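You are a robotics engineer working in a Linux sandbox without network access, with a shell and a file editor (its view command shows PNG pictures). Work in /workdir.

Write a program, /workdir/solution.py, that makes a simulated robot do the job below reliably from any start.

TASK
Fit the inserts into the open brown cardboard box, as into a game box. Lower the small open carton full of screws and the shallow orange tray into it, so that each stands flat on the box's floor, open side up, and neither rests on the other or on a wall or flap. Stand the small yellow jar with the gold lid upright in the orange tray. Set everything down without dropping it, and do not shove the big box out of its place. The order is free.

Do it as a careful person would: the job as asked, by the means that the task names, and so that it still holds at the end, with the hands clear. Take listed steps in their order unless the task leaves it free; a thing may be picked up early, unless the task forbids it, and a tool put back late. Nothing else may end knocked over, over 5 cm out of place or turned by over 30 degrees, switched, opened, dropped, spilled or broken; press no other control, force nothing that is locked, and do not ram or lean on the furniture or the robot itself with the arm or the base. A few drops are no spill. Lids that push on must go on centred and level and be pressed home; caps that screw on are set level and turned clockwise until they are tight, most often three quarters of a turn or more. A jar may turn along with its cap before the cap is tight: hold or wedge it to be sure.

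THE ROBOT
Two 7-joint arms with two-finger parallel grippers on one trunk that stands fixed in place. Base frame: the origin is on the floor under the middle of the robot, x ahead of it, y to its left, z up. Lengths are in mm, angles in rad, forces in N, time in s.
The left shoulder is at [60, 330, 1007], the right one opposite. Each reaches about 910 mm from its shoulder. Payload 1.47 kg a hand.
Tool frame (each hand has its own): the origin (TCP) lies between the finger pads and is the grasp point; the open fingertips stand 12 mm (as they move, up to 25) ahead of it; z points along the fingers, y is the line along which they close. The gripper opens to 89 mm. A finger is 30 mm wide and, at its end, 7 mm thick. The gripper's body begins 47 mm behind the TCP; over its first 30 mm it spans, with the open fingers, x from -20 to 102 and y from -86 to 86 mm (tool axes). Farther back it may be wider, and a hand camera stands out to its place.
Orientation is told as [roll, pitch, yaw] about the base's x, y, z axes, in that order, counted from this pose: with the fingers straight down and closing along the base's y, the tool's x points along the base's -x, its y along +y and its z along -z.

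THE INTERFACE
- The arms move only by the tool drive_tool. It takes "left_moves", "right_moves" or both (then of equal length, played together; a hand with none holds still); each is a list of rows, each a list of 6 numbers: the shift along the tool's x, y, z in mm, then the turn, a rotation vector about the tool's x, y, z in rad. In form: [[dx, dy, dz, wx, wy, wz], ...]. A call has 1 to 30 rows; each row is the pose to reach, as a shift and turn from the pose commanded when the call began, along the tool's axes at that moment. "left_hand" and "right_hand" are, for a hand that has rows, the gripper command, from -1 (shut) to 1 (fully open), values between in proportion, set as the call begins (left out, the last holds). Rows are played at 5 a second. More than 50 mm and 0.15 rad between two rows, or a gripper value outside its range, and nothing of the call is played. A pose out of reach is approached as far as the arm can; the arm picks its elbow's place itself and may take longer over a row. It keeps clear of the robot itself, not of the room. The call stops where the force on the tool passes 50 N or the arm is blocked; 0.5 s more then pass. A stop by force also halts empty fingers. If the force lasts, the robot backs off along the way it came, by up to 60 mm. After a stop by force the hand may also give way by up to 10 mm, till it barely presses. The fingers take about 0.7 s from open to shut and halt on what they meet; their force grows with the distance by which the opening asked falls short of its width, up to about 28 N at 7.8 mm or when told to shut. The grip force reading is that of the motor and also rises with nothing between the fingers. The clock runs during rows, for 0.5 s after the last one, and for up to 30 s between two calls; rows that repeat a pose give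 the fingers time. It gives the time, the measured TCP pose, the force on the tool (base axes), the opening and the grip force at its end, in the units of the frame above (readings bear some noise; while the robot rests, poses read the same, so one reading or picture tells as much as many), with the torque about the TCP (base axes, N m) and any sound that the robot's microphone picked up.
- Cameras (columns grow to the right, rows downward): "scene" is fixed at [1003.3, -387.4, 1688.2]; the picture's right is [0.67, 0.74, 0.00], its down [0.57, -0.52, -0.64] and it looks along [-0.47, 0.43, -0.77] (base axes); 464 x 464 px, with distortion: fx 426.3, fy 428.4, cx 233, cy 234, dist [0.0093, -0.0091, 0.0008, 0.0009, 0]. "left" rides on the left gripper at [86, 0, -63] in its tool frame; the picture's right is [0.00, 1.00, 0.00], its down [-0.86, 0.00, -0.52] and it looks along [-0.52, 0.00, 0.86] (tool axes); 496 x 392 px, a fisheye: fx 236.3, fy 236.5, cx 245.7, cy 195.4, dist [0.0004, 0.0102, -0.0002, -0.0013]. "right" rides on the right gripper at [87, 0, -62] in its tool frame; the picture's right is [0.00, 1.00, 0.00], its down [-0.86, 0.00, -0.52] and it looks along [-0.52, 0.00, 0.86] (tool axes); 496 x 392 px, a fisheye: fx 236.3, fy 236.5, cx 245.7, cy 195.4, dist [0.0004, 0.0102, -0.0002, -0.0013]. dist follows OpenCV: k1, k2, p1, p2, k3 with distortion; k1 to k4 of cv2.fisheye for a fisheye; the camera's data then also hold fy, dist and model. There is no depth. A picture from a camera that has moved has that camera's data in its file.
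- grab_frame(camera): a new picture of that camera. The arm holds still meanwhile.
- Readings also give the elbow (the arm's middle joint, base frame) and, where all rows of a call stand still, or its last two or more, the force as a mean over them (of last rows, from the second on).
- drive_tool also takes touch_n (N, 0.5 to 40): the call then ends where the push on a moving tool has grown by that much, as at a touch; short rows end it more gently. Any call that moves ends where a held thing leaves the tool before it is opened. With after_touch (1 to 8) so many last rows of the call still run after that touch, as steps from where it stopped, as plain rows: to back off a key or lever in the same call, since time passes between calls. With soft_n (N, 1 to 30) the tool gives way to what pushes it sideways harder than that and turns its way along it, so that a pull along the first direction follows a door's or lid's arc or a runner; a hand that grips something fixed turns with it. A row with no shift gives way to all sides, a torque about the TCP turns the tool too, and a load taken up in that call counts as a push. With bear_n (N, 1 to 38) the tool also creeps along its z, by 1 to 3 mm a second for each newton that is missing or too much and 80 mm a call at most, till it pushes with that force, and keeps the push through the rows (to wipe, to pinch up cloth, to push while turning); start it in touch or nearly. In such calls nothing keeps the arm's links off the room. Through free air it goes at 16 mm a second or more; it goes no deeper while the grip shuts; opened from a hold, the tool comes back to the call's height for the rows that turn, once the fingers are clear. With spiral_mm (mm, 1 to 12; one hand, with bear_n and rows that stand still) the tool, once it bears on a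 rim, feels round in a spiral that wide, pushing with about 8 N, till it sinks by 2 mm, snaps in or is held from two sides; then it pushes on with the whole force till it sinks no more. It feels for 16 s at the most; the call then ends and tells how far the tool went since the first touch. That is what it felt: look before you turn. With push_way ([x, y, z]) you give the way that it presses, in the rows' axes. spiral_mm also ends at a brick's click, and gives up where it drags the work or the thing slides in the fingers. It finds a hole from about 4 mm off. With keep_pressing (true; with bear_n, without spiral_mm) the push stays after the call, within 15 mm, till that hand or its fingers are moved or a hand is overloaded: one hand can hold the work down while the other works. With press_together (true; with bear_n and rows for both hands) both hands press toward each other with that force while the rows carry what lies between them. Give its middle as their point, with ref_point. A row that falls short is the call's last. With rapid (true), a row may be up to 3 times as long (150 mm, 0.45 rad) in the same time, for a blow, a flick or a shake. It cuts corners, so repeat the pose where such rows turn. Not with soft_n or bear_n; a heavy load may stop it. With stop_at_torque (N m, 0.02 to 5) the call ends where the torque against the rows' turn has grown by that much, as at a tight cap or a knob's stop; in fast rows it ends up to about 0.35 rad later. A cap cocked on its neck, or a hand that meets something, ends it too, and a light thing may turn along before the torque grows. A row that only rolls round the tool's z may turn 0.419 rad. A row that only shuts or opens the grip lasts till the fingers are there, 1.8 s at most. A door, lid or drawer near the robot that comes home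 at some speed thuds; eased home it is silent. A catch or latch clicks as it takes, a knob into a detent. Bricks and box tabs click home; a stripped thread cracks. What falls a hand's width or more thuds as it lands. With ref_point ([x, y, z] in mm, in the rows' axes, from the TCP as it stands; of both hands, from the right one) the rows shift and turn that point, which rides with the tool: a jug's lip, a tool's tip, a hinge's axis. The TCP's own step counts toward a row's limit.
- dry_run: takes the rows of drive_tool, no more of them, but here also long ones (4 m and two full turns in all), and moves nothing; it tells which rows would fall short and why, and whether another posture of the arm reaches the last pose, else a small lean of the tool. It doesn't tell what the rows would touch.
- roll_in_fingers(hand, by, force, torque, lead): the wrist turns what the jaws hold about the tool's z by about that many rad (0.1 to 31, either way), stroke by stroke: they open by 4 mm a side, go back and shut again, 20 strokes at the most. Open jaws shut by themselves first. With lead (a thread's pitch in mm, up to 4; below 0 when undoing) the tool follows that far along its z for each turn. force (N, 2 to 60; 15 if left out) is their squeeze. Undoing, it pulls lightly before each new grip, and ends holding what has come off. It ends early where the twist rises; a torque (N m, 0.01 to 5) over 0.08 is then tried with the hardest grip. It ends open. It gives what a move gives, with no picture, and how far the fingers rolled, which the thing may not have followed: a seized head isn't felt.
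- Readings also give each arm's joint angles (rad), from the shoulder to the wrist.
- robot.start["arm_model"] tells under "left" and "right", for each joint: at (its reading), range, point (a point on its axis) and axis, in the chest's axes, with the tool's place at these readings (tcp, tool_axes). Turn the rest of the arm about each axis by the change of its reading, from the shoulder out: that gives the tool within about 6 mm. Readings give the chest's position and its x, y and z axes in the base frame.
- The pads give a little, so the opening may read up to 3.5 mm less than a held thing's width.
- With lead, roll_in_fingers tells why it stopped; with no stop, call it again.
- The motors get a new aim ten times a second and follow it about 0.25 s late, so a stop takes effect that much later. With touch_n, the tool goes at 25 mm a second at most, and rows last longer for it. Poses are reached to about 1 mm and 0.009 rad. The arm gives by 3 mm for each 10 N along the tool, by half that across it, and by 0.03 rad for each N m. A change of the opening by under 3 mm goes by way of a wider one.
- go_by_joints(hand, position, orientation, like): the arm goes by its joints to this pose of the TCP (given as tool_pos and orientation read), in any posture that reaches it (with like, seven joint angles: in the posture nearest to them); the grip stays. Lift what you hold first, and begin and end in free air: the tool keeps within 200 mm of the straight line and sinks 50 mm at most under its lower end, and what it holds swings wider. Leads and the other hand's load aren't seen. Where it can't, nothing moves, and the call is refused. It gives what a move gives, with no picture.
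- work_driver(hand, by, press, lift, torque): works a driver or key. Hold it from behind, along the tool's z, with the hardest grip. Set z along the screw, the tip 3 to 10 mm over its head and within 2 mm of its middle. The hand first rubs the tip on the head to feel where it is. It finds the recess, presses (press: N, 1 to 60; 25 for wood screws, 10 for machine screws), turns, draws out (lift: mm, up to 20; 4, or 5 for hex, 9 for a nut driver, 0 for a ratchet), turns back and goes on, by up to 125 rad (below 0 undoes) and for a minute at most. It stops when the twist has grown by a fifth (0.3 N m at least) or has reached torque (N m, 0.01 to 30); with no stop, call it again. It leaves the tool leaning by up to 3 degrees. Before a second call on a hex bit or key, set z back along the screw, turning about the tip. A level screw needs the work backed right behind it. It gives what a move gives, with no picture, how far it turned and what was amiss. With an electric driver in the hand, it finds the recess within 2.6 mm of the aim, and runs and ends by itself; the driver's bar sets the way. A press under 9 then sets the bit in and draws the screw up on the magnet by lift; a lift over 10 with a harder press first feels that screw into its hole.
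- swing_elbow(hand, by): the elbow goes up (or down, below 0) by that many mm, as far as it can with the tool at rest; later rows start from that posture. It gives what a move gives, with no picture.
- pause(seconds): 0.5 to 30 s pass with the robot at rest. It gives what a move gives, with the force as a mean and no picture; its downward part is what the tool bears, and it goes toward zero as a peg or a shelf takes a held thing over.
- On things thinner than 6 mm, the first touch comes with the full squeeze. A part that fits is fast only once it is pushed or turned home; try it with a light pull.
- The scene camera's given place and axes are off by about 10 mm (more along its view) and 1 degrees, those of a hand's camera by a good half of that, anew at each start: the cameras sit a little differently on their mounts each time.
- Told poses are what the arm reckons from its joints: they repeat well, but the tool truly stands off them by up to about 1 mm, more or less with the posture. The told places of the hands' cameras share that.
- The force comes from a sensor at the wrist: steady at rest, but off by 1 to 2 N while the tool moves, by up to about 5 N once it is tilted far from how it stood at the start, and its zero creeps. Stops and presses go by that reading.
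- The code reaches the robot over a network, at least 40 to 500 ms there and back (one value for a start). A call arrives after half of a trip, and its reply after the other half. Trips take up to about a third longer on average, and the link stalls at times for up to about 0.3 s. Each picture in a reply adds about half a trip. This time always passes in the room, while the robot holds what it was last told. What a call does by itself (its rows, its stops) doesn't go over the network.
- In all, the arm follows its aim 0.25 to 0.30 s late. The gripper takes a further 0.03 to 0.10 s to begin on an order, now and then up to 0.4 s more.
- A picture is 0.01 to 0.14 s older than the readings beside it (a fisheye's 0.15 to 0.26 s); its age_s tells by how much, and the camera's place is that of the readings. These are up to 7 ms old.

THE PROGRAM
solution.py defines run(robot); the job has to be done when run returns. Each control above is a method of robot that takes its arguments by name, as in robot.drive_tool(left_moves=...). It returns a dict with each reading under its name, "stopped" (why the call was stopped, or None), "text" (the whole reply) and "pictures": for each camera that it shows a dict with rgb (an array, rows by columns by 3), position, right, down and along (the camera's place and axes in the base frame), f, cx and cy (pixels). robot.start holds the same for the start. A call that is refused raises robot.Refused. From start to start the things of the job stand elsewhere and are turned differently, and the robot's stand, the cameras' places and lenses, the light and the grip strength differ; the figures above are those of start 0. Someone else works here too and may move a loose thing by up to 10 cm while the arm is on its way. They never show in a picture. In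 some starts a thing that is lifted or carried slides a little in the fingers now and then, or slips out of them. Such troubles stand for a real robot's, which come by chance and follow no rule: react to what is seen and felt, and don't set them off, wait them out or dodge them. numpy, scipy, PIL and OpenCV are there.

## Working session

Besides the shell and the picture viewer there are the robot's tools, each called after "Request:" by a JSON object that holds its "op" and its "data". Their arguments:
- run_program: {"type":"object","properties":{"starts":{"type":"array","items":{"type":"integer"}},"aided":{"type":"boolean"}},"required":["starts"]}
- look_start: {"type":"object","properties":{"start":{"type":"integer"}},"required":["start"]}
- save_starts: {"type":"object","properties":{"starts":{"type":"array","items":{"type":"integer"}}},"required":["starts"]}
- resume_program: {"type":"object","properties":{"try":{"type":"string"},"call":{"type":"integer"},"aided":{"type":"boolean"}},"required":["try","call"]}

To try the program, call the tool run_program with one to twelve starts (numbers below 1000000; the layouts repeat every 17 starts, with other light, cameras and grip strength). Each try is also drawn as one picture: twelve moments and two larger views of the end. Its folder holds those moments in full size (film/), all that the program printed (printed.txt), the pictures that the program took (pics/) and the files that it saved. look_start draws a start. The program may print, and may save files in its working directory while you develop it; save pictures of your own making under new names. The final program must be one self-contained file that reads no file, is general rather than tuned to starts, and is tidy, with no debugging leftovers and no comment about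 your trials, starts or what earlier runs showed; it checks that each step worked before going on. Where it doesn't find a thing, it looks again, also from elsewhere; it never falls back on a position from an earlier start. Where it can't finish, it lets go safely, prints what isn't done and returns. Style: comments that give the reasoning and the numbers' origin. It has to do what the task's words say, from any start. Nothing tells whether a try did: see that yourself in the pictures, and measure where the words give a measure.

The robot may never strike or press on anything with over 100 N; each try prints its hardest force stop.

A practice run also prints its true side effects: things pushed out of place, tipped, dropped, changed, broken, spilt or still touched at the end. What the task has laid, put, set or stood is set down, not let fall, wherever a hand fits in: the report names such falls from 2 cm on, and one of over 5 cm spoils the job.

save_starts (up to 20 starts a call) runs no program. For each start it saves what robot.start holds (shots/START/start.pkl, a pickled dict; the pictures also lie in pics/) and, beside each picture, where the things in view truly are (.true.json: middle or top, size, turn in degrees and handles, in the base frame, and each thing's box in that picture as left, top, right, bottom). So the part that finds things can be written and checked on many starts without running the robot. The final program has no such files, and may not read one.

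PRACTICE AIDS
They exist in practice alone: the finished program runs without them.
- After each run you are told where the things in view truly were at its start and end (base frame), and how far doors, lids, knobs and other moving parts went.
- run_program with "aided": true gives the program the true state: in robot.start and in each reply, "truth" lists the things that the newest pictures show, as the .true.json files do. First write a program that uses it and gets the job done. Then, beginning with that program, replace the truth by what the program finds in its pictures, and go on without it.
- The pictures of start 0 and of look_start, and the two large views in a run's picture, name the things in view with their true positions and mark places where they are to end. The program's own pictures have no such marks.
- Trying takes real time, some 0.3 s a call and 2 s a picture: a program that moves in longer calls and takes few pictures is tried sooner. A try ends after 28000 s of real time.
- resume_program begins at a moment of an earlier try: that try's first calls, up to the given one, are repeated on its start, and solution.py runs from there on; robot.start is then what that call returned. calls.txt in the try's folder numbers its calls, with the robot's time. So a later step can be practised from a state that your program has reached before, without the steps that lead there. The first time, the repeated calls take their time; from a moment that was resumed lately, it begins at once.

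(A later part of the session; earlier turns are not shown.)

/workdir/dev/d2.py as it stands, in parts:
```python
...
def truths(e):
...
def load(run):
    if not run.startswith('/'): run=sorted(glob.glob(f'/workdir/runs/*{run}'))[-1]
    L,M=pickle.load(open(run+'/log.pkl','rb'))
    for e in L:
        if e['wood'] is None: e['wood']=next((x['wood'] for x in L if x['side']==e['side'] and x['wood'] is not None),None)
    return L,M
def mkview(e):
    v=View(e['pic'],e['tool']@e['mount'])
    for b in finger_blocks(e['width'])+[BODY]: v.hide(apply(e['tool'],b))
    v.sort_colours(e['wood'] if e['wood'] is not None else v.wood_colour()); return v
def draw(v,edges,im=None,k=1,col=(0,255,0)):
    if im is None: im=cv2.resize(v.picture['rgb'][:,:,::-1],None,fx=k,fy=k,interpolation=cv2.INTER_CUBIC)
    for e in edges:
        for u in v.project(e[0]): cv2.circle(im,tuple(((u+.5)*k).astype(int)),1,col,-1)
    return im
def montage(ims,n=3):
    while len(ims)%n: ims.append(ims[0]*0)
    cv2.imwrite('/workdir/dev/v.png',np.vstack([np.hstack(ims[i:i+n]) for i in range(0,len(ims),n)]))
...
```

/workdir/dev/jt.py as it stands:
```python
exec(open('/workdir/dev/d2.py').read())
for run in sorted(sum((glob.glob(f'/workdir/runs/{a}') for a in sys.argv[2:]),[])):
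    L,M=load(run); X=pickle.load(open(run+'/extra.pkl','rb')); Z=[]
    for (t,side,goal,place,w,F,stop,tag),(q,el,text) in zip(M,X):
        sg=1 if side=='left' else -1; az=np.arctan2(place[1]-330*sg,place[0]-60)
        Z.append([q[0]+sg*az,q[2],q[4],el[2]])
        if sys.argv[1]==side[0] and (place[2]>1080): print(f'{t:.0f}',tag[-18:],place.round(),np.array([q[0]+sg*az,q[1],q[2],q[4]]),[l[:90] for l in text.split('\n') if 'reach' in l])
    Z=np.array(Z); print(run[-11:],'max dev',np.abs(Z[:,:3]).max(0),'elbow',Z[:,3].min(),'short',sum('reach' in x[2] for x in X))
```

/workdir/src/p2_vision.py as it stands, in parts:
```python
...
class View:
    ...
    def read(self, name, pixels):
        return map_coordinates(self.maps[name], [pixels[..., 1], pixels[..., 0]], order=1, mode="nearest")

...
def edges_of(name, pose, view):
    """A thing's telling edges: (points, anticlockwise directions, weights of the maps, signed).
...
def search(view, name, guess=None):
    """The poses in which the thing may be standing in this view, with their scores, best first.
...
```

Request:
{"op": "run_program", "data": {"starts": [30,37,38,39,40,41,42,44,45,46,47,48], "aided": true}}

```text
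start 30: the program ran to its end; ended at 239 s after 90 calls; force stops 0; side effects: none; picture: runs/013_start30/film.png
truly, at the start (base frame, mm): box of wood screws middle [683.0, 390.0, 876.0], turned 67.0 degrees; carton top [600.0, 50.0, 856.0], turned -90.0 degrees; orange sponge dish middle [622.0, -172.0, 861.0], turned -23.0 degrees; small wax jar middle [550.0, -410.0, 885.0], turned -90.0 degrees; orange sponge dish top [622.0, -172.0, 853.0], turned -23.0 degrees; wax jar lid middle [550.0, -410.0, 918.0], turned -90.0 degrees; open cardboard box middle [597.0, 48.0, 930.0], turned -90.0 degrees; lamp arm middle [758.0, -183.0, 862.0], turned -89.0 degrees
truly, at the end (base frame, mm): box of wood screws middle [576.0, 76.0, 882.0], turned 0.0 degrees; carton top [600.0, 50.0, 856.0], turned -90.0 degrees; orange sponge dish middle [584.0, -15.0, 867.0], turned 180.0 degrees; small wax jar middle [606.0, -8.0, 895.0], turned 0.0 degrees; orange sponge dish top [584.0, -15.0, 859.0], turned 180.0 degrees; knurled brass nut middle [740.0, -420.0, 859.0], turned -90.0 degrees
truly, parts that move: nail slides from 0 (shut) to 26 (open) mm: 0 at the start, 0 to 0 on the way, 0 at the end; red wire's sleeve slides from -45 (shut) to 45 (open) mm: 0 at the start, 0 to 0 on the way, 0 at the end; blue wire's sleeve slides from -45 (shut) to 45 (open) mm: 0 at the start, 0 to 0 on the way, 0 at the end
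Done: carton and tray stand in the box, the jar in the tray.

start 37: the program ran to its end; ended at 248 s after 97 calls; force stops 0; side effects: none; picture: runs/013_start37/film.png
truly, at the start (base frame, mm): box of wood screws middle [241.0, 460.0, 876.0], turned 9.0 degrees; carton top [263.0, 43.0, 856.0], turned -97.0 degrees; orange sponge dish middle [298.0, -298.0, 861.0], turned -136.0 degrees; small wax jar middle [250.0, -410.0, 885.0], turned -90.0 degrees; orange sponge dish top [298.0, -298.0, 853.0], turned -136.0 degrees; open cardboard box middle [260.0, 41.0, 930.0], turned -97.0 degrees; brass hub cover middle [455.0, -10.0, 877.0], turned -89.0 degrees; nail middle [520.0, 160.0, 932.0], slid to 0.0 (shut 0.0, open 26.0); lamp arm middle [458.0, -183.0, 862.0], turned -89.0 degrees; wax jar lid middle [250.0, -410.0, 918.0], turned -90.0 degrees; pine block middle [520.0, 160.0, 885.0], turned -94.0 degrees; knurled brass nut middle [440.0, -420.0, 859.0], turned -90.0 degrees; solid wire splice middle [566.0, -290.0, 854.0], turned -82.0 degrees; red wire's sleeve middle [566.0, -290.0, 854.0], slid to 0.0 (shut -45.0, open 45.0); solid wire splice middle [611.0, -300.0, 854.0], turned -95.0 degrees; blue wire's sleeve middle [611.0, -300.0, 854.0], slid to 0.0 (shut -45.0, open 45.0)
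truly, at the end (base frame, mm): box of wood screws middle [245.0, 72.0, 882.0], turned -7.0 degrees; carton top [263.0, 43.0, 856.0], turned -97.0 degrees; orange sponge dish middle [240.0, -18.0, 867.0], turned 172.0 degrees; small wax jar middle [256.0, -14.0, 895.0], turned 15.0 degrees; orange sponge dish top [240.0, -18.0, 859.0], turned 172.0 degrees; knurled brass nut middle [440.0, -420.0, 859.0], turned -90.0 degrees; brass hub cover middle [450.0, -505.0, 856.0], turned -90.0 degrees; nail middle [520.0, 160.0, 932.0], slid to 0.0 (shut 0.0, open 26.0); red wire's sleeve middle [566.0, -290.0, 854.0], slid to 0.0 (shut -45.0, open 45.0); solid wire splice middle [566.0, -290.0, 854.0], turned -82.0 degrees; lamp arm middle [458.0, -183.0, 862.0], turned -89.0 degrees; pine block middle [520.0, 160.0, 885.0], turned -94.0 degrees; blue wire's sleeve middle [611.0, -300.0, 854.0], slid to 0.0 (shut -45.0, open 45.0); solid wire splice middle [611.0, -300.0, 854.0], turned -95.0 degrees; washer middle [640.0, -410.0, 851.0], turned -90.0 degrees; phone middle [510.0, -628.0, 854.0], turned -115.0 degrees
truly, parts that move: nail slides from 0 (shut) to 26 (open) mm: 0 at the start, 0 to 0 on the way, 0 at the end; red wire's sleeve slides from -45 (shut) to 45 (open) mm: 0 at the start, 0 to 0 on the way, 0 at the end; blue wire's sleeve slides from -45 (shut) to 45 (open) mm: 0 at the start, 0 to 0 on the way, 0 at the end
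Done: carton and tray stand in the box, the jar in the tray.

start 38: the program ran to its end; ended at 231 s after 102 calls; force stops 0; side effects: none; picture: runs/013_start38/film.png
truly, at the start (base frame, mm): box of wood screws middle [683.0, 556.0, 876.0], turned -171.0 degrees; carton top [600.0, 100.0, 856.0], turned -90.0 degrees; orange sponge dish middle [592.0, -235.0, 861.0], turned 153.0 degrees; small wax jar middle [550.0, -360.0, 885.0], turned -90.0 degrees; orange sponge dish top [592.0, -235.0, 853.0], turned 153.0 degrees; wax jar lid middle [550.0, -360.0, 918.0], turned -90.0 degrees; open cardboard box middle [597.0, 98.0, 930.0], turned -90.0 degrees; lamp arm middle [758.0, -133.0, 862.0], turned -89.0 degrees
truly, at the end (base frame, mm): box of wood screws middle [578.0, 126.0, 882.0], turned 180.0 degrees; carton top [600.0, 100.0, 856.0], turned -90.0 degrees; orange sponge dish middle [585.0, 36.0, 867.0], turned 0.0 degrees; small wax jar middle [601.0, 41.0, 895.0], turned 0.0 degrees; orange sponge dish top [585.0, 36.0, 859.0], turned 0.0 degrees; open cardboard box middle [597.0, 98.0, 930.0], turned -90.0 degrees; knurled brass nut middle [740.0, -370.0, 859.0], turned -90.0 degrees
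truly, parts that move: nail slides from 0 (shut) to 26 (open) mm: 0 at the start, 0 to 0 on the way, 0 at the end; red wire's sleeve slides from -45 (shut) to 45 (open) mm: 0 at the start, 0 to 0 on the way, 0 at the end; blue wire's sleeve slides from -45 (shut) to 45 (open) mm: 0 at the start, 0 to 0 on the way, 0 at the end
tray: it has been moved
Done: carton and tray stand in the box, the jar in the tray.

start 39: the program ran to its end; ended at 207 s after 89 calls; force stops 0; side effects: none; picture: runs/013_start39/film.png
truly, at the start (base frame, mm): box of wood screws middle [589.0, 298.0, 876.0], turned -132.0 degrees; carton top [600.0, 50.0, 856.0], turned -90.0 degrees; orange sponge dish middle [642.0, -257.0, 861.0], turned -81.0 degrees; small wax jar middle [550.0, -410.0, 885.0], turned -90.0 degrees; orange sponge dish top [642.0, -257.0, 853.0], turned -81.0 degrees; wax jar lid middle [550.0, -410.0, 918.0], turned -90.0 degrees; open cardboard box middle [597.0, 48.0, 930.0], turned -90.0 degrees
truly, at the end (base frame, mm): box of wood screws middle [579.0, 76.0, 882.0], turned 180.0 degrees; carton top [600.0, 50.0, 856.0], turned -90.0 degrees; orange sponge dish middle [585.0, -14.0, 867.0], turned 180.0 degrees; small wax jar middle [602.0, -10.0, 895.0], turned 0.0 degrees; orange sponge dish top [585.0, -14.0, 859.0], turned 180.0 degrees; knurled brass nut middle [740.0, -420.0, 859.0], turned -90.0 degrees
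truly, parts that move: nail slides from 0 (shut) to 26 (open) mm: 0 at the start, 0 to 0 on the way, 0 at the end; red wire's sleeve slides from -45 (shut) to 45 (open) mm: 0 at the start, 0 to 0 on the way, 0 at the end; blue wire's sleeve slides from -45 (shut) to 45 (open) mm: 0 at the start, 0 to 0 on the way, 0 at the end
Done: carton and tray stand in the box, the jar in the tray.

start 40: the program ran to its end; ended at 276 s after 138 calls; force stops 0; side effects: none; picture: runs/013_start40/film.png
truly, at the start (base frame, mm): box of wood screws middle [697.0, 441.0, 876.0], turned -30.0 degrees; carton top [581.0, 119.0, 856.0], turned 90.0 degrees; orange sponge dish middle [612.0, -263.0, 861.0], turned -45.0 degrees; small wax jar middle [550.0, -410.0, 885.0], turned -90.0 degrees; orange sponge dish top [612.0, -263.0, 853.0], turned -45.0 degrees; open cardboard box middle [584.0, 121.0, 930.0], turned 90.0 degrees; wax jar lid middle [550.0, -410.0, 918.0], turned -90.0 degrees
truly, at the end (base frame, mm): box of wood screws middle [560.0, 144.0, 882.0], turned 0.0 degrees; carton top [581.0, 119.0, 856.0], turned 90.0 degrees; orange sponge dish middle [566.0, 54.0, 867.0], turned 0.0 degrees; small wax jar middle [582.0, 61.0, 895.0], turned 0.0 degrees; orange sponge dish top [566.0, 54.0, 859.0], turned 0.0 degrees; open cardboard box middle [584.0, 121.0, 930.0], turned 90.0 degrees; wax jar lid middle [582.0, 61.0, 928.0], turned 0.0 degrees; knurled brass nut middle [740.0, -420.0, 859.0], turned -90.0 degrees
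truly, parts that move: nail slides from 0 (shut) to 26 (open) mm: 0 at the start, 0 to 0 on the way, 0 at the end; red wire's sleeve slides from -45 (shut) to 45 (open) mm: 0 at the start, 0 to 0 on the way, 0 at the end; blue wire's sleeve slides from -45 (shut) to 45 (open) mm: 0 at the start, 0 to 0 on the way, 0 at the end
carton: it isn't seen where it was
carton: it isn't seen where it was
carton: it isn't seen where it was
carton: it isn't seen where it was
Done: carton and tray stand in the box, the jar in the tray.

start 41: the program ran to its end; ended at 217 s after 89 calls; force stops 0; side effects: none; picture: runs/013_start41/film.png
truly, at the start (base frame, mm): box of wood screws middle [630.0, 362.0, 876.0], turned -126.0 degrees; carton top [600.0, 50.0, 856.0], turned -90.0 degrees; orange sponge dish middle [537.0, -314.0, 861.0], turned -3.0 degrees; small wax jar middle [550.0, -410.0, 885.0], turned -90.0 degrees; orange sponge dish top [537.0, -314.0, 853.0], turned -3.0 degrees; open cardboard box middle [597.0, 48.0, 930.0], turned -90.0 degrees; wax jar lid middle [550.0, -410.0, 918.0], turned -90.0 degrees
truly, at the end (base frame, mm): box of wood screws middle [577.0, 77.0, 882.0], turned 180.0 degrees; carton top [600.0, 50.0, 856.0], turned -90.0 degrees; orange sponge dish middle [584.0, -15.0, 867.0], turned 0.0 degrees; small wax jar middle [602.0, -8.0, 895.0], turned 0.0 degrees; orange sponge dish top [584.0, -15.0, 859.0], turned 0.0 degrees; knurled brass nut middle [740.0, -420.0, 859.0], turned -90.0 degrees
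truly, parts that move: nail slides from 0 (shut) to 26 (open) mm: 0 at the start, 0 to 0 on the way, 0 at the end; red wire's sleeve slides from -45 (shut) to 45 (open) mm: 0 at the start, 0 to 0 on the way, 0 at the end; blue wire's sleeve slides from -45 (shut) to 45 (open) mm: 0 at the start, 0 to 0 on the way, 0 at the end
Done: carton and tray stand in the box, the jar in the tray.

start 42: the program ran to its end; ended at 231 s after 94 calls; force stops 0; side effects: none; picture: runs/013_start42/film.png
truly, at the start (base frame, mm): box of wood screws middle [759.0, 401.0, 876.0], turned 126.0 degrees; orange sponge dish middle [518.0, -195.0, 861.0], turned 85.0 degrees; small wax jar middle [550.0, -460.0, 885.0], turned -90.0 degrees; orange sponge dish top [518.0, -195.0, 853.0], turned 85.0 degrees; open cardboard box middle [561.0, 34.0, 930.0], turned 88.0 degrees; wax jar lid middle [550.0, -460.0, 918.0], turned -90.0 degrees
truly, at the end (base frame, mm): box of wood screws middle [539.0, 56.0, 882.0], turned 178.0 degrees; carton top [558.0, 32.0, 856.0], turned 88.0 degrees; orange sponge dish middle [541.0, -34.0, 867.0], turned 177.0 degrees; small wax jar middle [555.0, -29.0, 895.0], turned -3.0 degrees; orange sponge dish top [541.0, -34.0, 859.0], turned 177.0 degrees
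truly, parts that move: nail slides from 0 (shut) to 26 (open) mm: 0 at the start, 0 to 0 on the way, 0 at the end; red wire's sleeve slides from -45 (shut) to 45 (open) mm: 0 at the start, 0 to 0 on the way, 0 at the end
Done: carton and tray stand in the box, the jar in the tray.

start 44: the program ran to its end; ended at 212 s after 91 calls; force stops 0; side effects: none; picture: runs/013_start44/film.png
truly, at the start (base frame, mm): box of wood screws middle [731.0, 426.0, 876.0], turned -110.0 degrees; carton top [600.0, 0.0, 856.0], turned -90.0 degrees; orange sponge dish middle [554.0, -374.0, 861.0], turned 175.0 degrees; small wax jar middle [550.0, -460.0, 885.0], turned -90.0 degrees; orange sponge dish top [554.0, -374.0, 853.0], turned 175.0 degrees; open cardboard box middle [597.0, -2.0, 930.0], turned -90.0 degrees; wax jar lid middle [550.0, -460.0, 918.0], turned -90.0 degrees; brass hub cover middle [755.0, -60.0, 877.0], turned -89.0 degrees
truly, at the end (base frame, mm): box of wood screws middle [577.0, 25.0, 882.0], turned -180.0 degrees; carton top [600.0, 0.0, 856.0], turned -90.0 degrees; orange sponge dish middle [585.0, -65.0, 867.0], turned -180.0 degrees; small wax jar middle [601.0, -58.0, 895.0], turned 0.0 degrees; orange sponge dish top [585.0, -65.0, 859.0], turned -180.0 degrees
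truly, parts that move: nail slides from 0 (shut) to 26 (open) mm: 0 at the start, 0 to 0 on the way, 0 at the end; red wire's sleeve slides from -45 (shut) to 45 (open) mm: 0 at the start, 0 to 0 on the way, 0 at the end; blue wire's sleeve slides from -45 (shut) to 45 (open) mm: 0 at the start, 0 to 0 on the way, 0 at the end
Done: carton and tray stand in the box, the jar in the tray.

start 45: the program ran to its end; ended at 220 s after 91 calls; force stops 0; side effects: none; picture: runs/013_start45/film.png
truly, at the start (base frame, mm): box of wood screws middle [643.0, 452.0, 876.0], turned -169.0 degrees; carton top [600.0, 50.0, 856.0], turned -90.0 degrees; orange sponge dish middle [596.0, -232.0, 861.0], turned -50.0 degrees; small wax jar middle [550.0, -410.0, 885.0], turned -90.0 degrees; orange sponge dish top [596.0, -232.0, 853.0], turned -50.0 degrees; open cardboard box middle [597.0, 48.0, 930.0], turned -90.0 degrees; wax jar lid middle [550.0, -410.0, 918.0], turned -90.0 degrees
truly, at the end (base frame, mm): box of wood screws middle [578.0, 76.0, 882.0], turned -180.0 degrees; carton top [600.0, 50.0, 856.0], turned -90.0 degrees; orange sponge dish middle [584.0, -15.0, 867.0], turned 0.0 degrees; small wax jar middle [600.0, -7.0, 895.0], turned -1.0 degrees; orange sponge dish top [584.0, -15.0, 859.0], turned 0.0 degrees; knurled brass nut middle [740.0, -420.0, 859.0], turned -90.0 degrees
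truly, parts that move: nail slides from 0 (shut) to 26 (open) mm: 0 at the start, 0 to 0 on the way, 0 at the end; red wire's sleeve slides from -45 (shut) to 45 (open) mm: 0 at the start, 0 to 0 on the way, 0 at the end; blue wire's sleeve slides from -45 (shut) to 45 (open) mm: 0 at the start, 0 to 0 on the way, 0 at the end
Done: carton and tray stand in the box, the jar in the tray.

start 46: the program ran to its end; ended at 207 s after 96 calls; force stops 0; side effects: none; picture: runs/013_start46/film.png
truly, at the start (base frame, mm): box of wood screws middle [644.0, 460.0, 876.0], turned -47.0 degrees; orange sponge dish middle [524.0, -264.0, 861.0], turned 10.0 degrees; small wax jar middle [550.0, -410.0, 885.0], turned -90.0 degrees; orange sponge dish top [524.0, -264.0, 853.0], turned 10.0 degrees; open cardboard box middle [597.0, 48.0, 930.0], turned -90.0 degrees; wax jar lid middle [550.0, -410.0, 918.0], turned -90.0 degrees
truly, at the end (base frame, mm): box of wood screws middle [576.0, 77.0, 882.0], turned 0.0 degrees; carton top [600.0, 50.0, 856.0], turned -90.0 degrees; orange sponge dish middle [583.0, -15.0, 867.0], turned 0.0 degrees; small wax jar middle [601.0, -8.0, 895.0], turned -1.0 degrees; orange sponge dish top [583.0, -15.0, 859.0], turned 0.0 degrees; knurled brass nut middle [740.0, -420.0, 859.0], turned -90.0 degrees
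truly, parts that move: nail slides from 0 (shut) to 26 (open) mm: 0 at the start, 0 to 0 on the way, 0 at the end; red wire's sleeve slides from -45 (shut) to 45 (open) mm: 0 at the start, 0 to 0 on the way, 0 at the end; blue wire's sleeve slides from -45 (shut) to 45 (open) mm: 0 at the start, 0 to 0 on the way, 0 at the end
Done: carton and tray stand in the box, the jar in the tray.

start 47: the program ran to its end; ended at 257 s after 95 calls; force stops 0; side effects: none; picture: runs/013_start47/film.png
truly, at the start (base frame, mm): box of wood screws middle [683.0, 390.0, 876.0], turned 67.0 degrees; carton top [600.0, 50.0, 856.0], turned -90.0 degrees; orange sponge dish middle [622.0, -172.0, 861.0], turned -23.0 degrees; small wax jar middle [550.0, -410.0, 885.0], turned -90.0 degrees; orange sponge dish top [622.0, -172.0, 853.0], turned -23.0 degrees; wax jar lid middle [550.0, -410.0, 918.0], turned -90.0 degrees; open cardboard box middle [597.0, 48.0, 930.0], turned -90.0 degrees
truly, at the end (base frame, mm): box of wood screws middle [577.0, 77.0, 882.0], turned 0.0 degrees; carton top [600.0, 50.0, 856.0], turned -90.0 degrees; orange sponge dish middle [585.0, -14.0, 867.0], turned 180.0 degrees; small wax jar middle [602.0, -9.0, 895.0], turned 0.0 degrees; orange sponge dish top [585.0, -14.0, 859.0], turned 180.0 degrees; knurled brass nut middle [740.0, -420.0, 859.0], turned -90.0 degrees
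truly, parts that move: nail slides from 0 (shut) to 26 (open) mm: 0 at the start, 0 to 0 on the way, 0 at the end; red wire's sleeve slides from -45 (shut) to 45 (open) mm: 0 at the start, 0 to 0 on the way, 0 at the end; blue wire's sleeve slides from -45 (shut) to 45 (open) mm: 0 at the start, 0 to 0 on the way, 0 at the end
Done: carton and tray stand in the box, the jar in the tray.

start 48: the program ran to its end; ended at 220 s after 95 calls; force stops 0; side effects: none; picture: runs/013_start48/film.png
truly, at the start (base frame, mm): box of wood screws middle [663.0, 433.0, 876.0], turned 87.0 degrees; carton top [562.0, 112.0, 856.0], turned -93.0 degrees; orange sponge dish middle [556.0, -293.0, 861.0], turned 138.0 degrees; small wax jar middle [550.0, -410.0, 885.0], turned -90.0 degrees; orange sponge dish top [556.0, -293.0, 853.0], turned 138.0 degrees; open cardboard box middle [559.0, 110.0, 930.0], turned -93.0 degrees; wax jar lid middle [550.0, -410.0, 918.0], turned -90.0 degrees
truly, at the end (base frame, mm): box of wood screws middle [546.0, 138.0, 882.0], turned -4.0 degrees; carton top [562.0, 112.0, 856.0], turned -93.0 degrees; orange sponge dish middle [544.0, 48.0, 867.0], turned 176.0 degrees; small wax jar middle [559.0, 54.0, 895.0], turned -3.0 degrees; orange sponge dish top [544.0, 48.0, 859.0], turned 176.0 degrees; open cardboard box middle [559.0, 110.0, 930.0], turned -93.0 degrees; wax jar lid middle [559.0, 54.0, 928.0], turned -3.0 degrees; knurled brass nut middle [740.0, -420.0, 859.0], turned -90.0 degrees
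truly, parts that move: red wire's sleeve slides from -45 (shut) to 45 (open) mm: 0 at the start, 0 to 0 on the way, 0 at the end; blue wire's sleeve slides from -45 (shut) to 45 (open) mm: 0 at the start, 0 to 0 on the way, 0 at the end; nail slides from 0 (shut) to 26 (open) mm: 0 at the start, 0 to 0 on the way, 0 at the end
Done: carton and tray stand in the box, the jar in the tray.
```

```bash
cd /workdir && python3 dev/sum.py 013 | cut -c1-330; python3 dev/jt.py x '013_*'
```

```text
013_start30 tH[10 41 21]t4 cH[ 3  0 18]t0 jH[ 0  0 21]t8 err 1.1 3.5 2.7 1.5 touch 0.0/1N 3.7/-5N 0.5/0N
013_start37 tH[12 41 21]t0 cH[ 3  0 14]t0 jH[ 0  0 22]t0 err 1.5 4.3 2.7 2.6 touch 0.3/1N 1.0/-5N 1.7/0N
013_start38 MOVED tray pic7 see_again/look z880 [ 592. -235.]->[ 600. -148.] 1 tH[11 41 20]t9 cH[ 5 -1 13]t0 jH[-1  0 21]t14 err 0.6 2.9 2.9 1.0 touch -0.3/0N -0.1/-5N 0.8/0N
013_start39 tH[11 41 20]t4 cH[ 5  0 14]t1 jH[-1 -1 22]t8 err 1.0 5.1 2.8 2.7 touch -0.5/1N 0.1/-4N 0.8/1N
013_start40 tH[11 41 21]t9 None:carton@13 None:carton@16 None:carton@19 None:carton@22 cH[ 4 -1 14]t0 jH[ 0 -1 22]t13 err 2.0 4.2 4.9 1.7 touch 0.2/0N 0.2/-5N 1.0/-0N
013_start41 tH[10 41 21]t4 cH[ 5  0 13]t0 jH[-1  0 22]t8 err 0.6 4.3 1.6 1.9 touch -0.1/0N 0.1/-4N 1.4/0N
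013_start42 tH[11 42 21]t0 cH[ 5  0 14]t0 jH[ 0  1 22]t0 err 0.7 4.1 2.0 3.2 touch 0.7/0N 0.2/-5N 1.3/0N
013_start44 tH[12 41 19]t0 cH[ 6  0 14]t3 jH[ 0  0 22]t2 err 0.2 3.6 2.2 1.3 touch -0.8/0N -0.1/-5N 0.9/0N
013_start45 tH[12 41 21]t4 cH[ 4  1 14]t0 cH[ 5  0 14]t0 jH[ 1  0 21]t8 err 1.5 3.3 2.9 2.1 touch 0.1/1N 0.6/-6N 1.0/1N
013_start46 tH[10 41 21]t4 cH[ 4  0 18]t1 jH[ 0  0 21]t9 err 1.4 4.0 3.0 1.4 touch 0.6/0N 4.3/-5N 0.8/0N
013_start47 tH[10 41 21]t4 cH[ 4 -1 13]t0 jH[-1  0 21]t8 err 0.4 3.1 1.8 2.3 touch 0.1/1N -0.1/-5N 0.5/0N
013_start48 tH[11 41 21]t5 cH[ 3  0 14]t0 jH[ 0  0 22]t10 err 1.3 4.3 2.1 2.1 touch -0.4/1N 0.2/-5N 1.0/0N
013_start30 max dev [0.62 0.44 0.19] elbow 1202.1 short 0
013_start37 max dev [0.91 0.76 0.34] elbow 1193.0 short 0
013_start38 max dev [0.57 0.56 0.35] elbow 1189.0 short 0
013_start39 max dev [0.54 0.39 0.16] elbow 1206.0 short 0
013_start40 max dev [0.8  0.56 0.34] elbow 1195.0 short 0
013_start41 max dev [0.49 0.38 0.14] elbow 1205.0 short 0
013_start42 max dev [0.67 0.47 0.21] elbow 1125.3 short 0
013_start44 max dev [0.46 0.37 0.26] elbow 1161.0 short 0
013_start45 max dev [0.44 0.32 0.16] elbow 1204.1 short 0
013_start46 max dev [0.75 0.52 0.24] elbow 1204.8 short 0
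013_start47 max dev [0.83 0.63 0.32] elbow 1205.0 short 0
013_start48 max dev [0.58 0.41 0.23] elbow 1201.0 short 0
```

```bash
cd /workdir && cat > dev/t.py <<'E'
exec(open('dev/d2.py').read())
L,M=load('013_start40'); ims=[]
for i in (12,13,25):
    e=L[i]; v=mkview(e); g=e['spots'][0][1]
    print([(p[:2,3].round(),round(s,2),round(c,2)) for p,s,c in search(v,'carton',g)],truths(e)['carton'][:2,3],e['wood'])
    ims.append(draw(v,edges_of('carton',truths(e)['carton'],v)))
for i in (12,13,25): ims.append(cv2.cvtColor((mkview(L[i]).maps['carton']*255).astype(np.uint8),cv2.COLOR_GRAY2BGR))
montage(ims)
E
python3 dev/t.py
```

```text
[(array([698., 441.]), 0.66, np.float64(0.62)), (array([698., 441.]), 0.66, np.float64(0.62)), (array([775., 626.]), 0.05, np.float64(0.25)), (array([611., 582.]), 0.08, np.float64(0.09))] [697. 441.] [ 0.22 -0.13]
[(array([698., 442.]), 0.47, np.float64(0.24)), (array([714., 431.]), 0.17, np.float64(0.22)), (array([598., 575.]), 0.06, np.float64(0.16)), (array([724., 597.]), 0.0, np.float64(0.13))] [697. 441.] [ 0.22 -0.13]
[(array([698., 442.]), 0.46, np.float64(0.26)), (array([696., 454.]), 0.21, np.float64(0.17)), (array([605., 568.]), 0.08, np.float64(0.2)), (array([766., 595.]), 0.04, np.float64(0.08))] [697. 441.] [ 0.22 -0.13]
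```

View /workdir/dev/v.png

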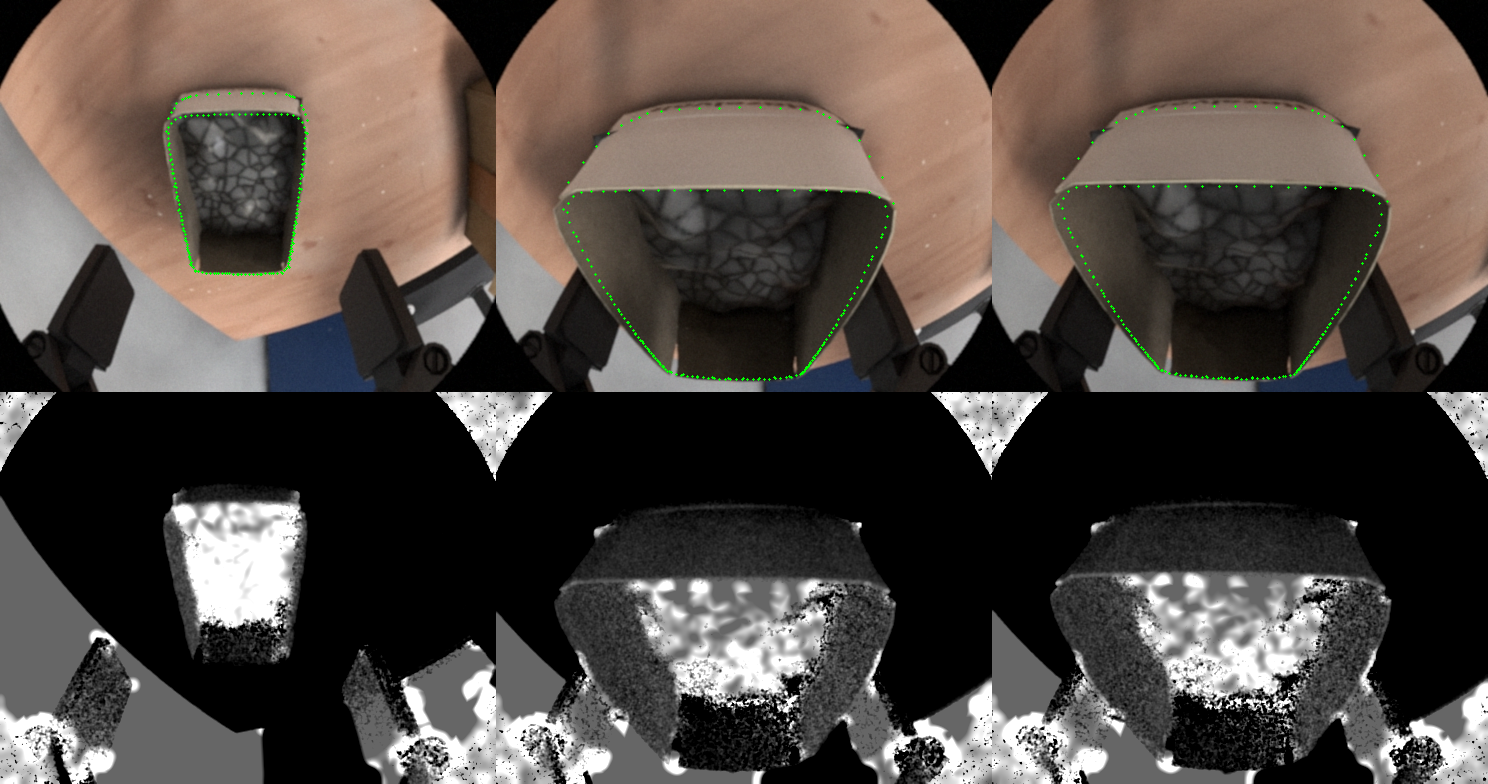

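```bash
cd /workdir && cat build.sh && wc -l src/* && cat src/p1_head.py
```

```text
#!/bin/bash
cd /workdir
python3 - "$@" <<'P'
import sys,glob
parts=[open(f).read().strip('\n') for f in sorted(glob.glob('src/p*.py'))]
s=parts[0]+'\n\n\n'+'\n\n\n'.join(parts[1:])+'\n'
if 'dev' in sys.argv: s+=open('dev/hook.py').read()
open('solution.py','w').write(s); compile(s,'s','exec'); print(len(s.splitlines()),'lines')
P
  179 src/p1_head.py
  385 src/p2_vision.py
  181 src/p3_arm.py
  364 src/p4_job.py
 1109 total
import copy
from collections import namedtuple

import cv2
import numpy as np
from scipy.ndimage import map_coordinates, maximum_filter
from scipy.spatial.transform import Rotation

# ---------------------------------------------------------------- measures (mm, rad, N)

BENCH = 850.0                      # height of the bench top
FLOOR = BENCH + 6                  # the big box's floor, over two layers of board
RIM = BENCH + 160                  # the big box's rim
INSIDE = np.array([120.5, 90.5])   # half the big box's inner length and width
REGION = (100, 900, -750, 750)     # x and y limits of the bench's part in front of the robot

# Each thing's own frame has its origin in the middle of its foot and x along its length.
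# Its outer form is a stack of rounded rectangles: (height, half length, half width, corner radius).
FORMS = {
    "tray": [(1, 61.5, 42.3, 7), (21, 59.7, 40.9, 5)],
    "carton": [(0, 53, 33, 3), (30, 55, 34, 6), (53, 51.5, 32, 6)],
    "jar": [(1, 21.2, 21.2, 21.2), (72.8, 21.9, 21.9, 21.9)],
    "box": [(0, 125, 95, 1), (80, 143, 113, 30), (160, 126.5, 96.5, 2)],
}
TRAY_FLOOR = (3, 56, 37, 8)        # the flat part of the tray's inside

# The TCP's height for carrying: the foot of the longest load, the jar, then clears the rim by 20 mm.
CARRY = RIM + 80
HIGH = BENCH + 300   # the same for going to places not yet looked at: over all that stands on the bench

# Poses (x, y, z, yaw) of the left tool. From the lookouts its camera covers its half of the bench.
PARK = (400, 400, HIGH, np.pi)
UNWIND = (420, 400, HIGH + 70, np.pi)   # a move by joints may sink 50 mm
LOOKOUTS = [(450, 420, 1220, 1.5 * np.pi), (430, 20, 1200, 0.5 * np.pi), (560, 400, 1170, np.pi),
            (300, 520, 1200, 1.5 * np.pi), (520, 180, 1170, np.pi), (550, 520, 1150, 1.3 * np.pi)]

UP = np.array([0.0, 0.0, 1.0])
DOWN = np.diag([-1.0, 1.0, -1.0])  # the tool's axes at orientation [0, 0, 0]


# ---------------------------------------------------------------- geometry

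def pose_of(place, axes=np.eye(3)):
    pose = np.eye(4)
    pose[:3, :3], pose[:3, 3] = axes, place
    return pose


def turn(vector):
    return Rotation.from_rotvec(vector).as_matrix()


def level(x, y, z, yaw):
    return pose_of([x, y, z], turn(yaw * UP))


def pointing_down(x, y, z, yaw):
    """A pose of the tool with its fingers straight down; at yaw 0 its camera is on the robot's side."""
    return level(x, y, z, yaw) @ pose_of([0, 0, 0], DOWN)


def raised(pose, by):
    return pose_of(by * UP) @ pose


def rotation_between(first, second):
    return Rotation.from_matrix(first[:3, :3].T @ second[:3, :3]).as_rotvec()


def apply(pose, points):
    return np.asarray(points) @ pose[:3, :3].T + pose[:3, 3]


def inv(pose):
    return np.linalg.inv(pose)


def unit(vectors):
    return vectors / (np.linalg.norm(vectors, axis=-1, keepdims=True) + 1e-9)


def wrap(angle):
    return (angle + np.pi) % (2 * np.pi) - np.pi


def yaw_of(pose):
    """Heading of a thing or of the tool, from its y axis, which stays level when it pitches."""
    return np.arctan2(-pose[0, 1], pose[1, 1])


def tilt_of(pose):
    return np.arccos(np.clip(pose[2, 2], -1, 1))


def grid(*axes):
    return np.stack(np.meshgrid(*axes, indexing="ij"), -1).reshape(-1, len(axes))


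def ring(z, half_x, half_y, radius):
    """Corner points of a level rounded rectangle, anticlockwise."""
    angles = grid(np.arange(4), np.linspace(0.01, 0.99, 6)).sum(1) * np.pi / 2
    way = np.stack([np.cos(angles), np.sin(angles)], 1)
    return np.c_[np.sign(way) * [half_x - radius, half_y - radius] + radius * way, np.full(len(way), z)]


def spaced(loop, count):
    """Evenly spaced points on a closed polygon, and its direction at each."""
    sides = np.roll(loop, -1, 0) - loop
    ends = np.r_[0, np.cumsum(np.linalg.norm(sides, axis=1))]
    at = (np.arange(count) + 0.5) / count * ends[-1]
    side = np.searchsorted(ends, at) - 1
    way = unit(sides[side])
    return loop[side] + way * (at - ends[side])[:, None], way


def form_points(name):
    return np.vstack([ring(*layer) for layer in FORMS[name]])


def widest(name):
    return max(FORMS[name], key=lambda layer: layer[1])


def foot_points(name):
    """Points round the place that a thing takes up on the ground."""
    return spaced(ring(0, *widest(name)[1:]), 40)[0]


def top_of(name, pose):
    return pose[2, 3] + FORMS[name][-1][0]


def middle_of(name):
    return FORMS[name][-1][0] / 2 * UP


def beyond(pose, layer, points):
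    """Seen from above, how far points lie outside a layer of a standing thing (below 0: inside)."""
    _, half_x, half_y, radius = layer
    over = np.abs(apply(inv(pose), points)[..., :2]) - [half_x - radius, half_y - radius]
    return np.linalg.norm(np.maximum(over, 0), axis=-1) + np.minimum(over.max(-1), 0) - radius


# ---------------------------------------------------------------- the gripper's shape

def finger_reach(opening):
    """How far the fingertips stand ahead of the TCP, and y and z of the outer knuckle.

    The fingers ride on 55 mm links that lean out by 0.70 rad when open: that gives the
    stated 12 mm when open and 24.5 mm when shut. The knuckle swings with them.
    """
    lean = np.arcsin((35.5 - (89 - opening) / 2) / 55)
    swing = 1.08 - lean
    return 55 * np.cos(lean) - 30, 33.5 + 55 * np.cos(swing), -91 + 57 * np.sin(swing)


def finger_blocks(opening):
    """Corner points of the two fingers and of their links, in tool axes."""
    tip, knuckle_y, knuckle_z = finger_reach(opening)
    pad = opening / 2
    finger = grid([-15.5, 15.5], [pad, pad + 14], [tip - 42, tip])
    links = np.vstack([grid([-14, 14], [pad, pad + 20], [tip - 42]), grid([-8, 8], [knuckle_y], [knuckle_z]),
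                       grid([-14, 14], [12, 50], [-60])])
    return [block * [1, side, 1] for side in (-1, 1) for block in (finger, links)]


# The rest of the hand in tool axes: its body, the camera and the block opposite the camera.
BODY = grid([-28, 28], [-53, 53], [-160, -47])
CAMERA = np.array([[x, y, z] for x, z in ((108.5, -88), (94, -65), (74, -79), (30, -125)) for y in (-13, 13)])
BACK_BLOCK = grid([-54, -25], [-22, 22], [-125, -81])



def hand_points(opening):
    """Points all over the hand, close enough that no corner of the box can poke in far between them."""
    shares = np.array([0, 0.25, 0.5])[:, None, None, None]
    points = [(block * (1 - shares) + block[:, None] * shares).reshape(-1, 3)
              for block in finger_blocks(opening) + [BODY, CAMERA, BACK_BLOCK]]
    return np.unique(np.vstack(points).round(1), axis=0)
```

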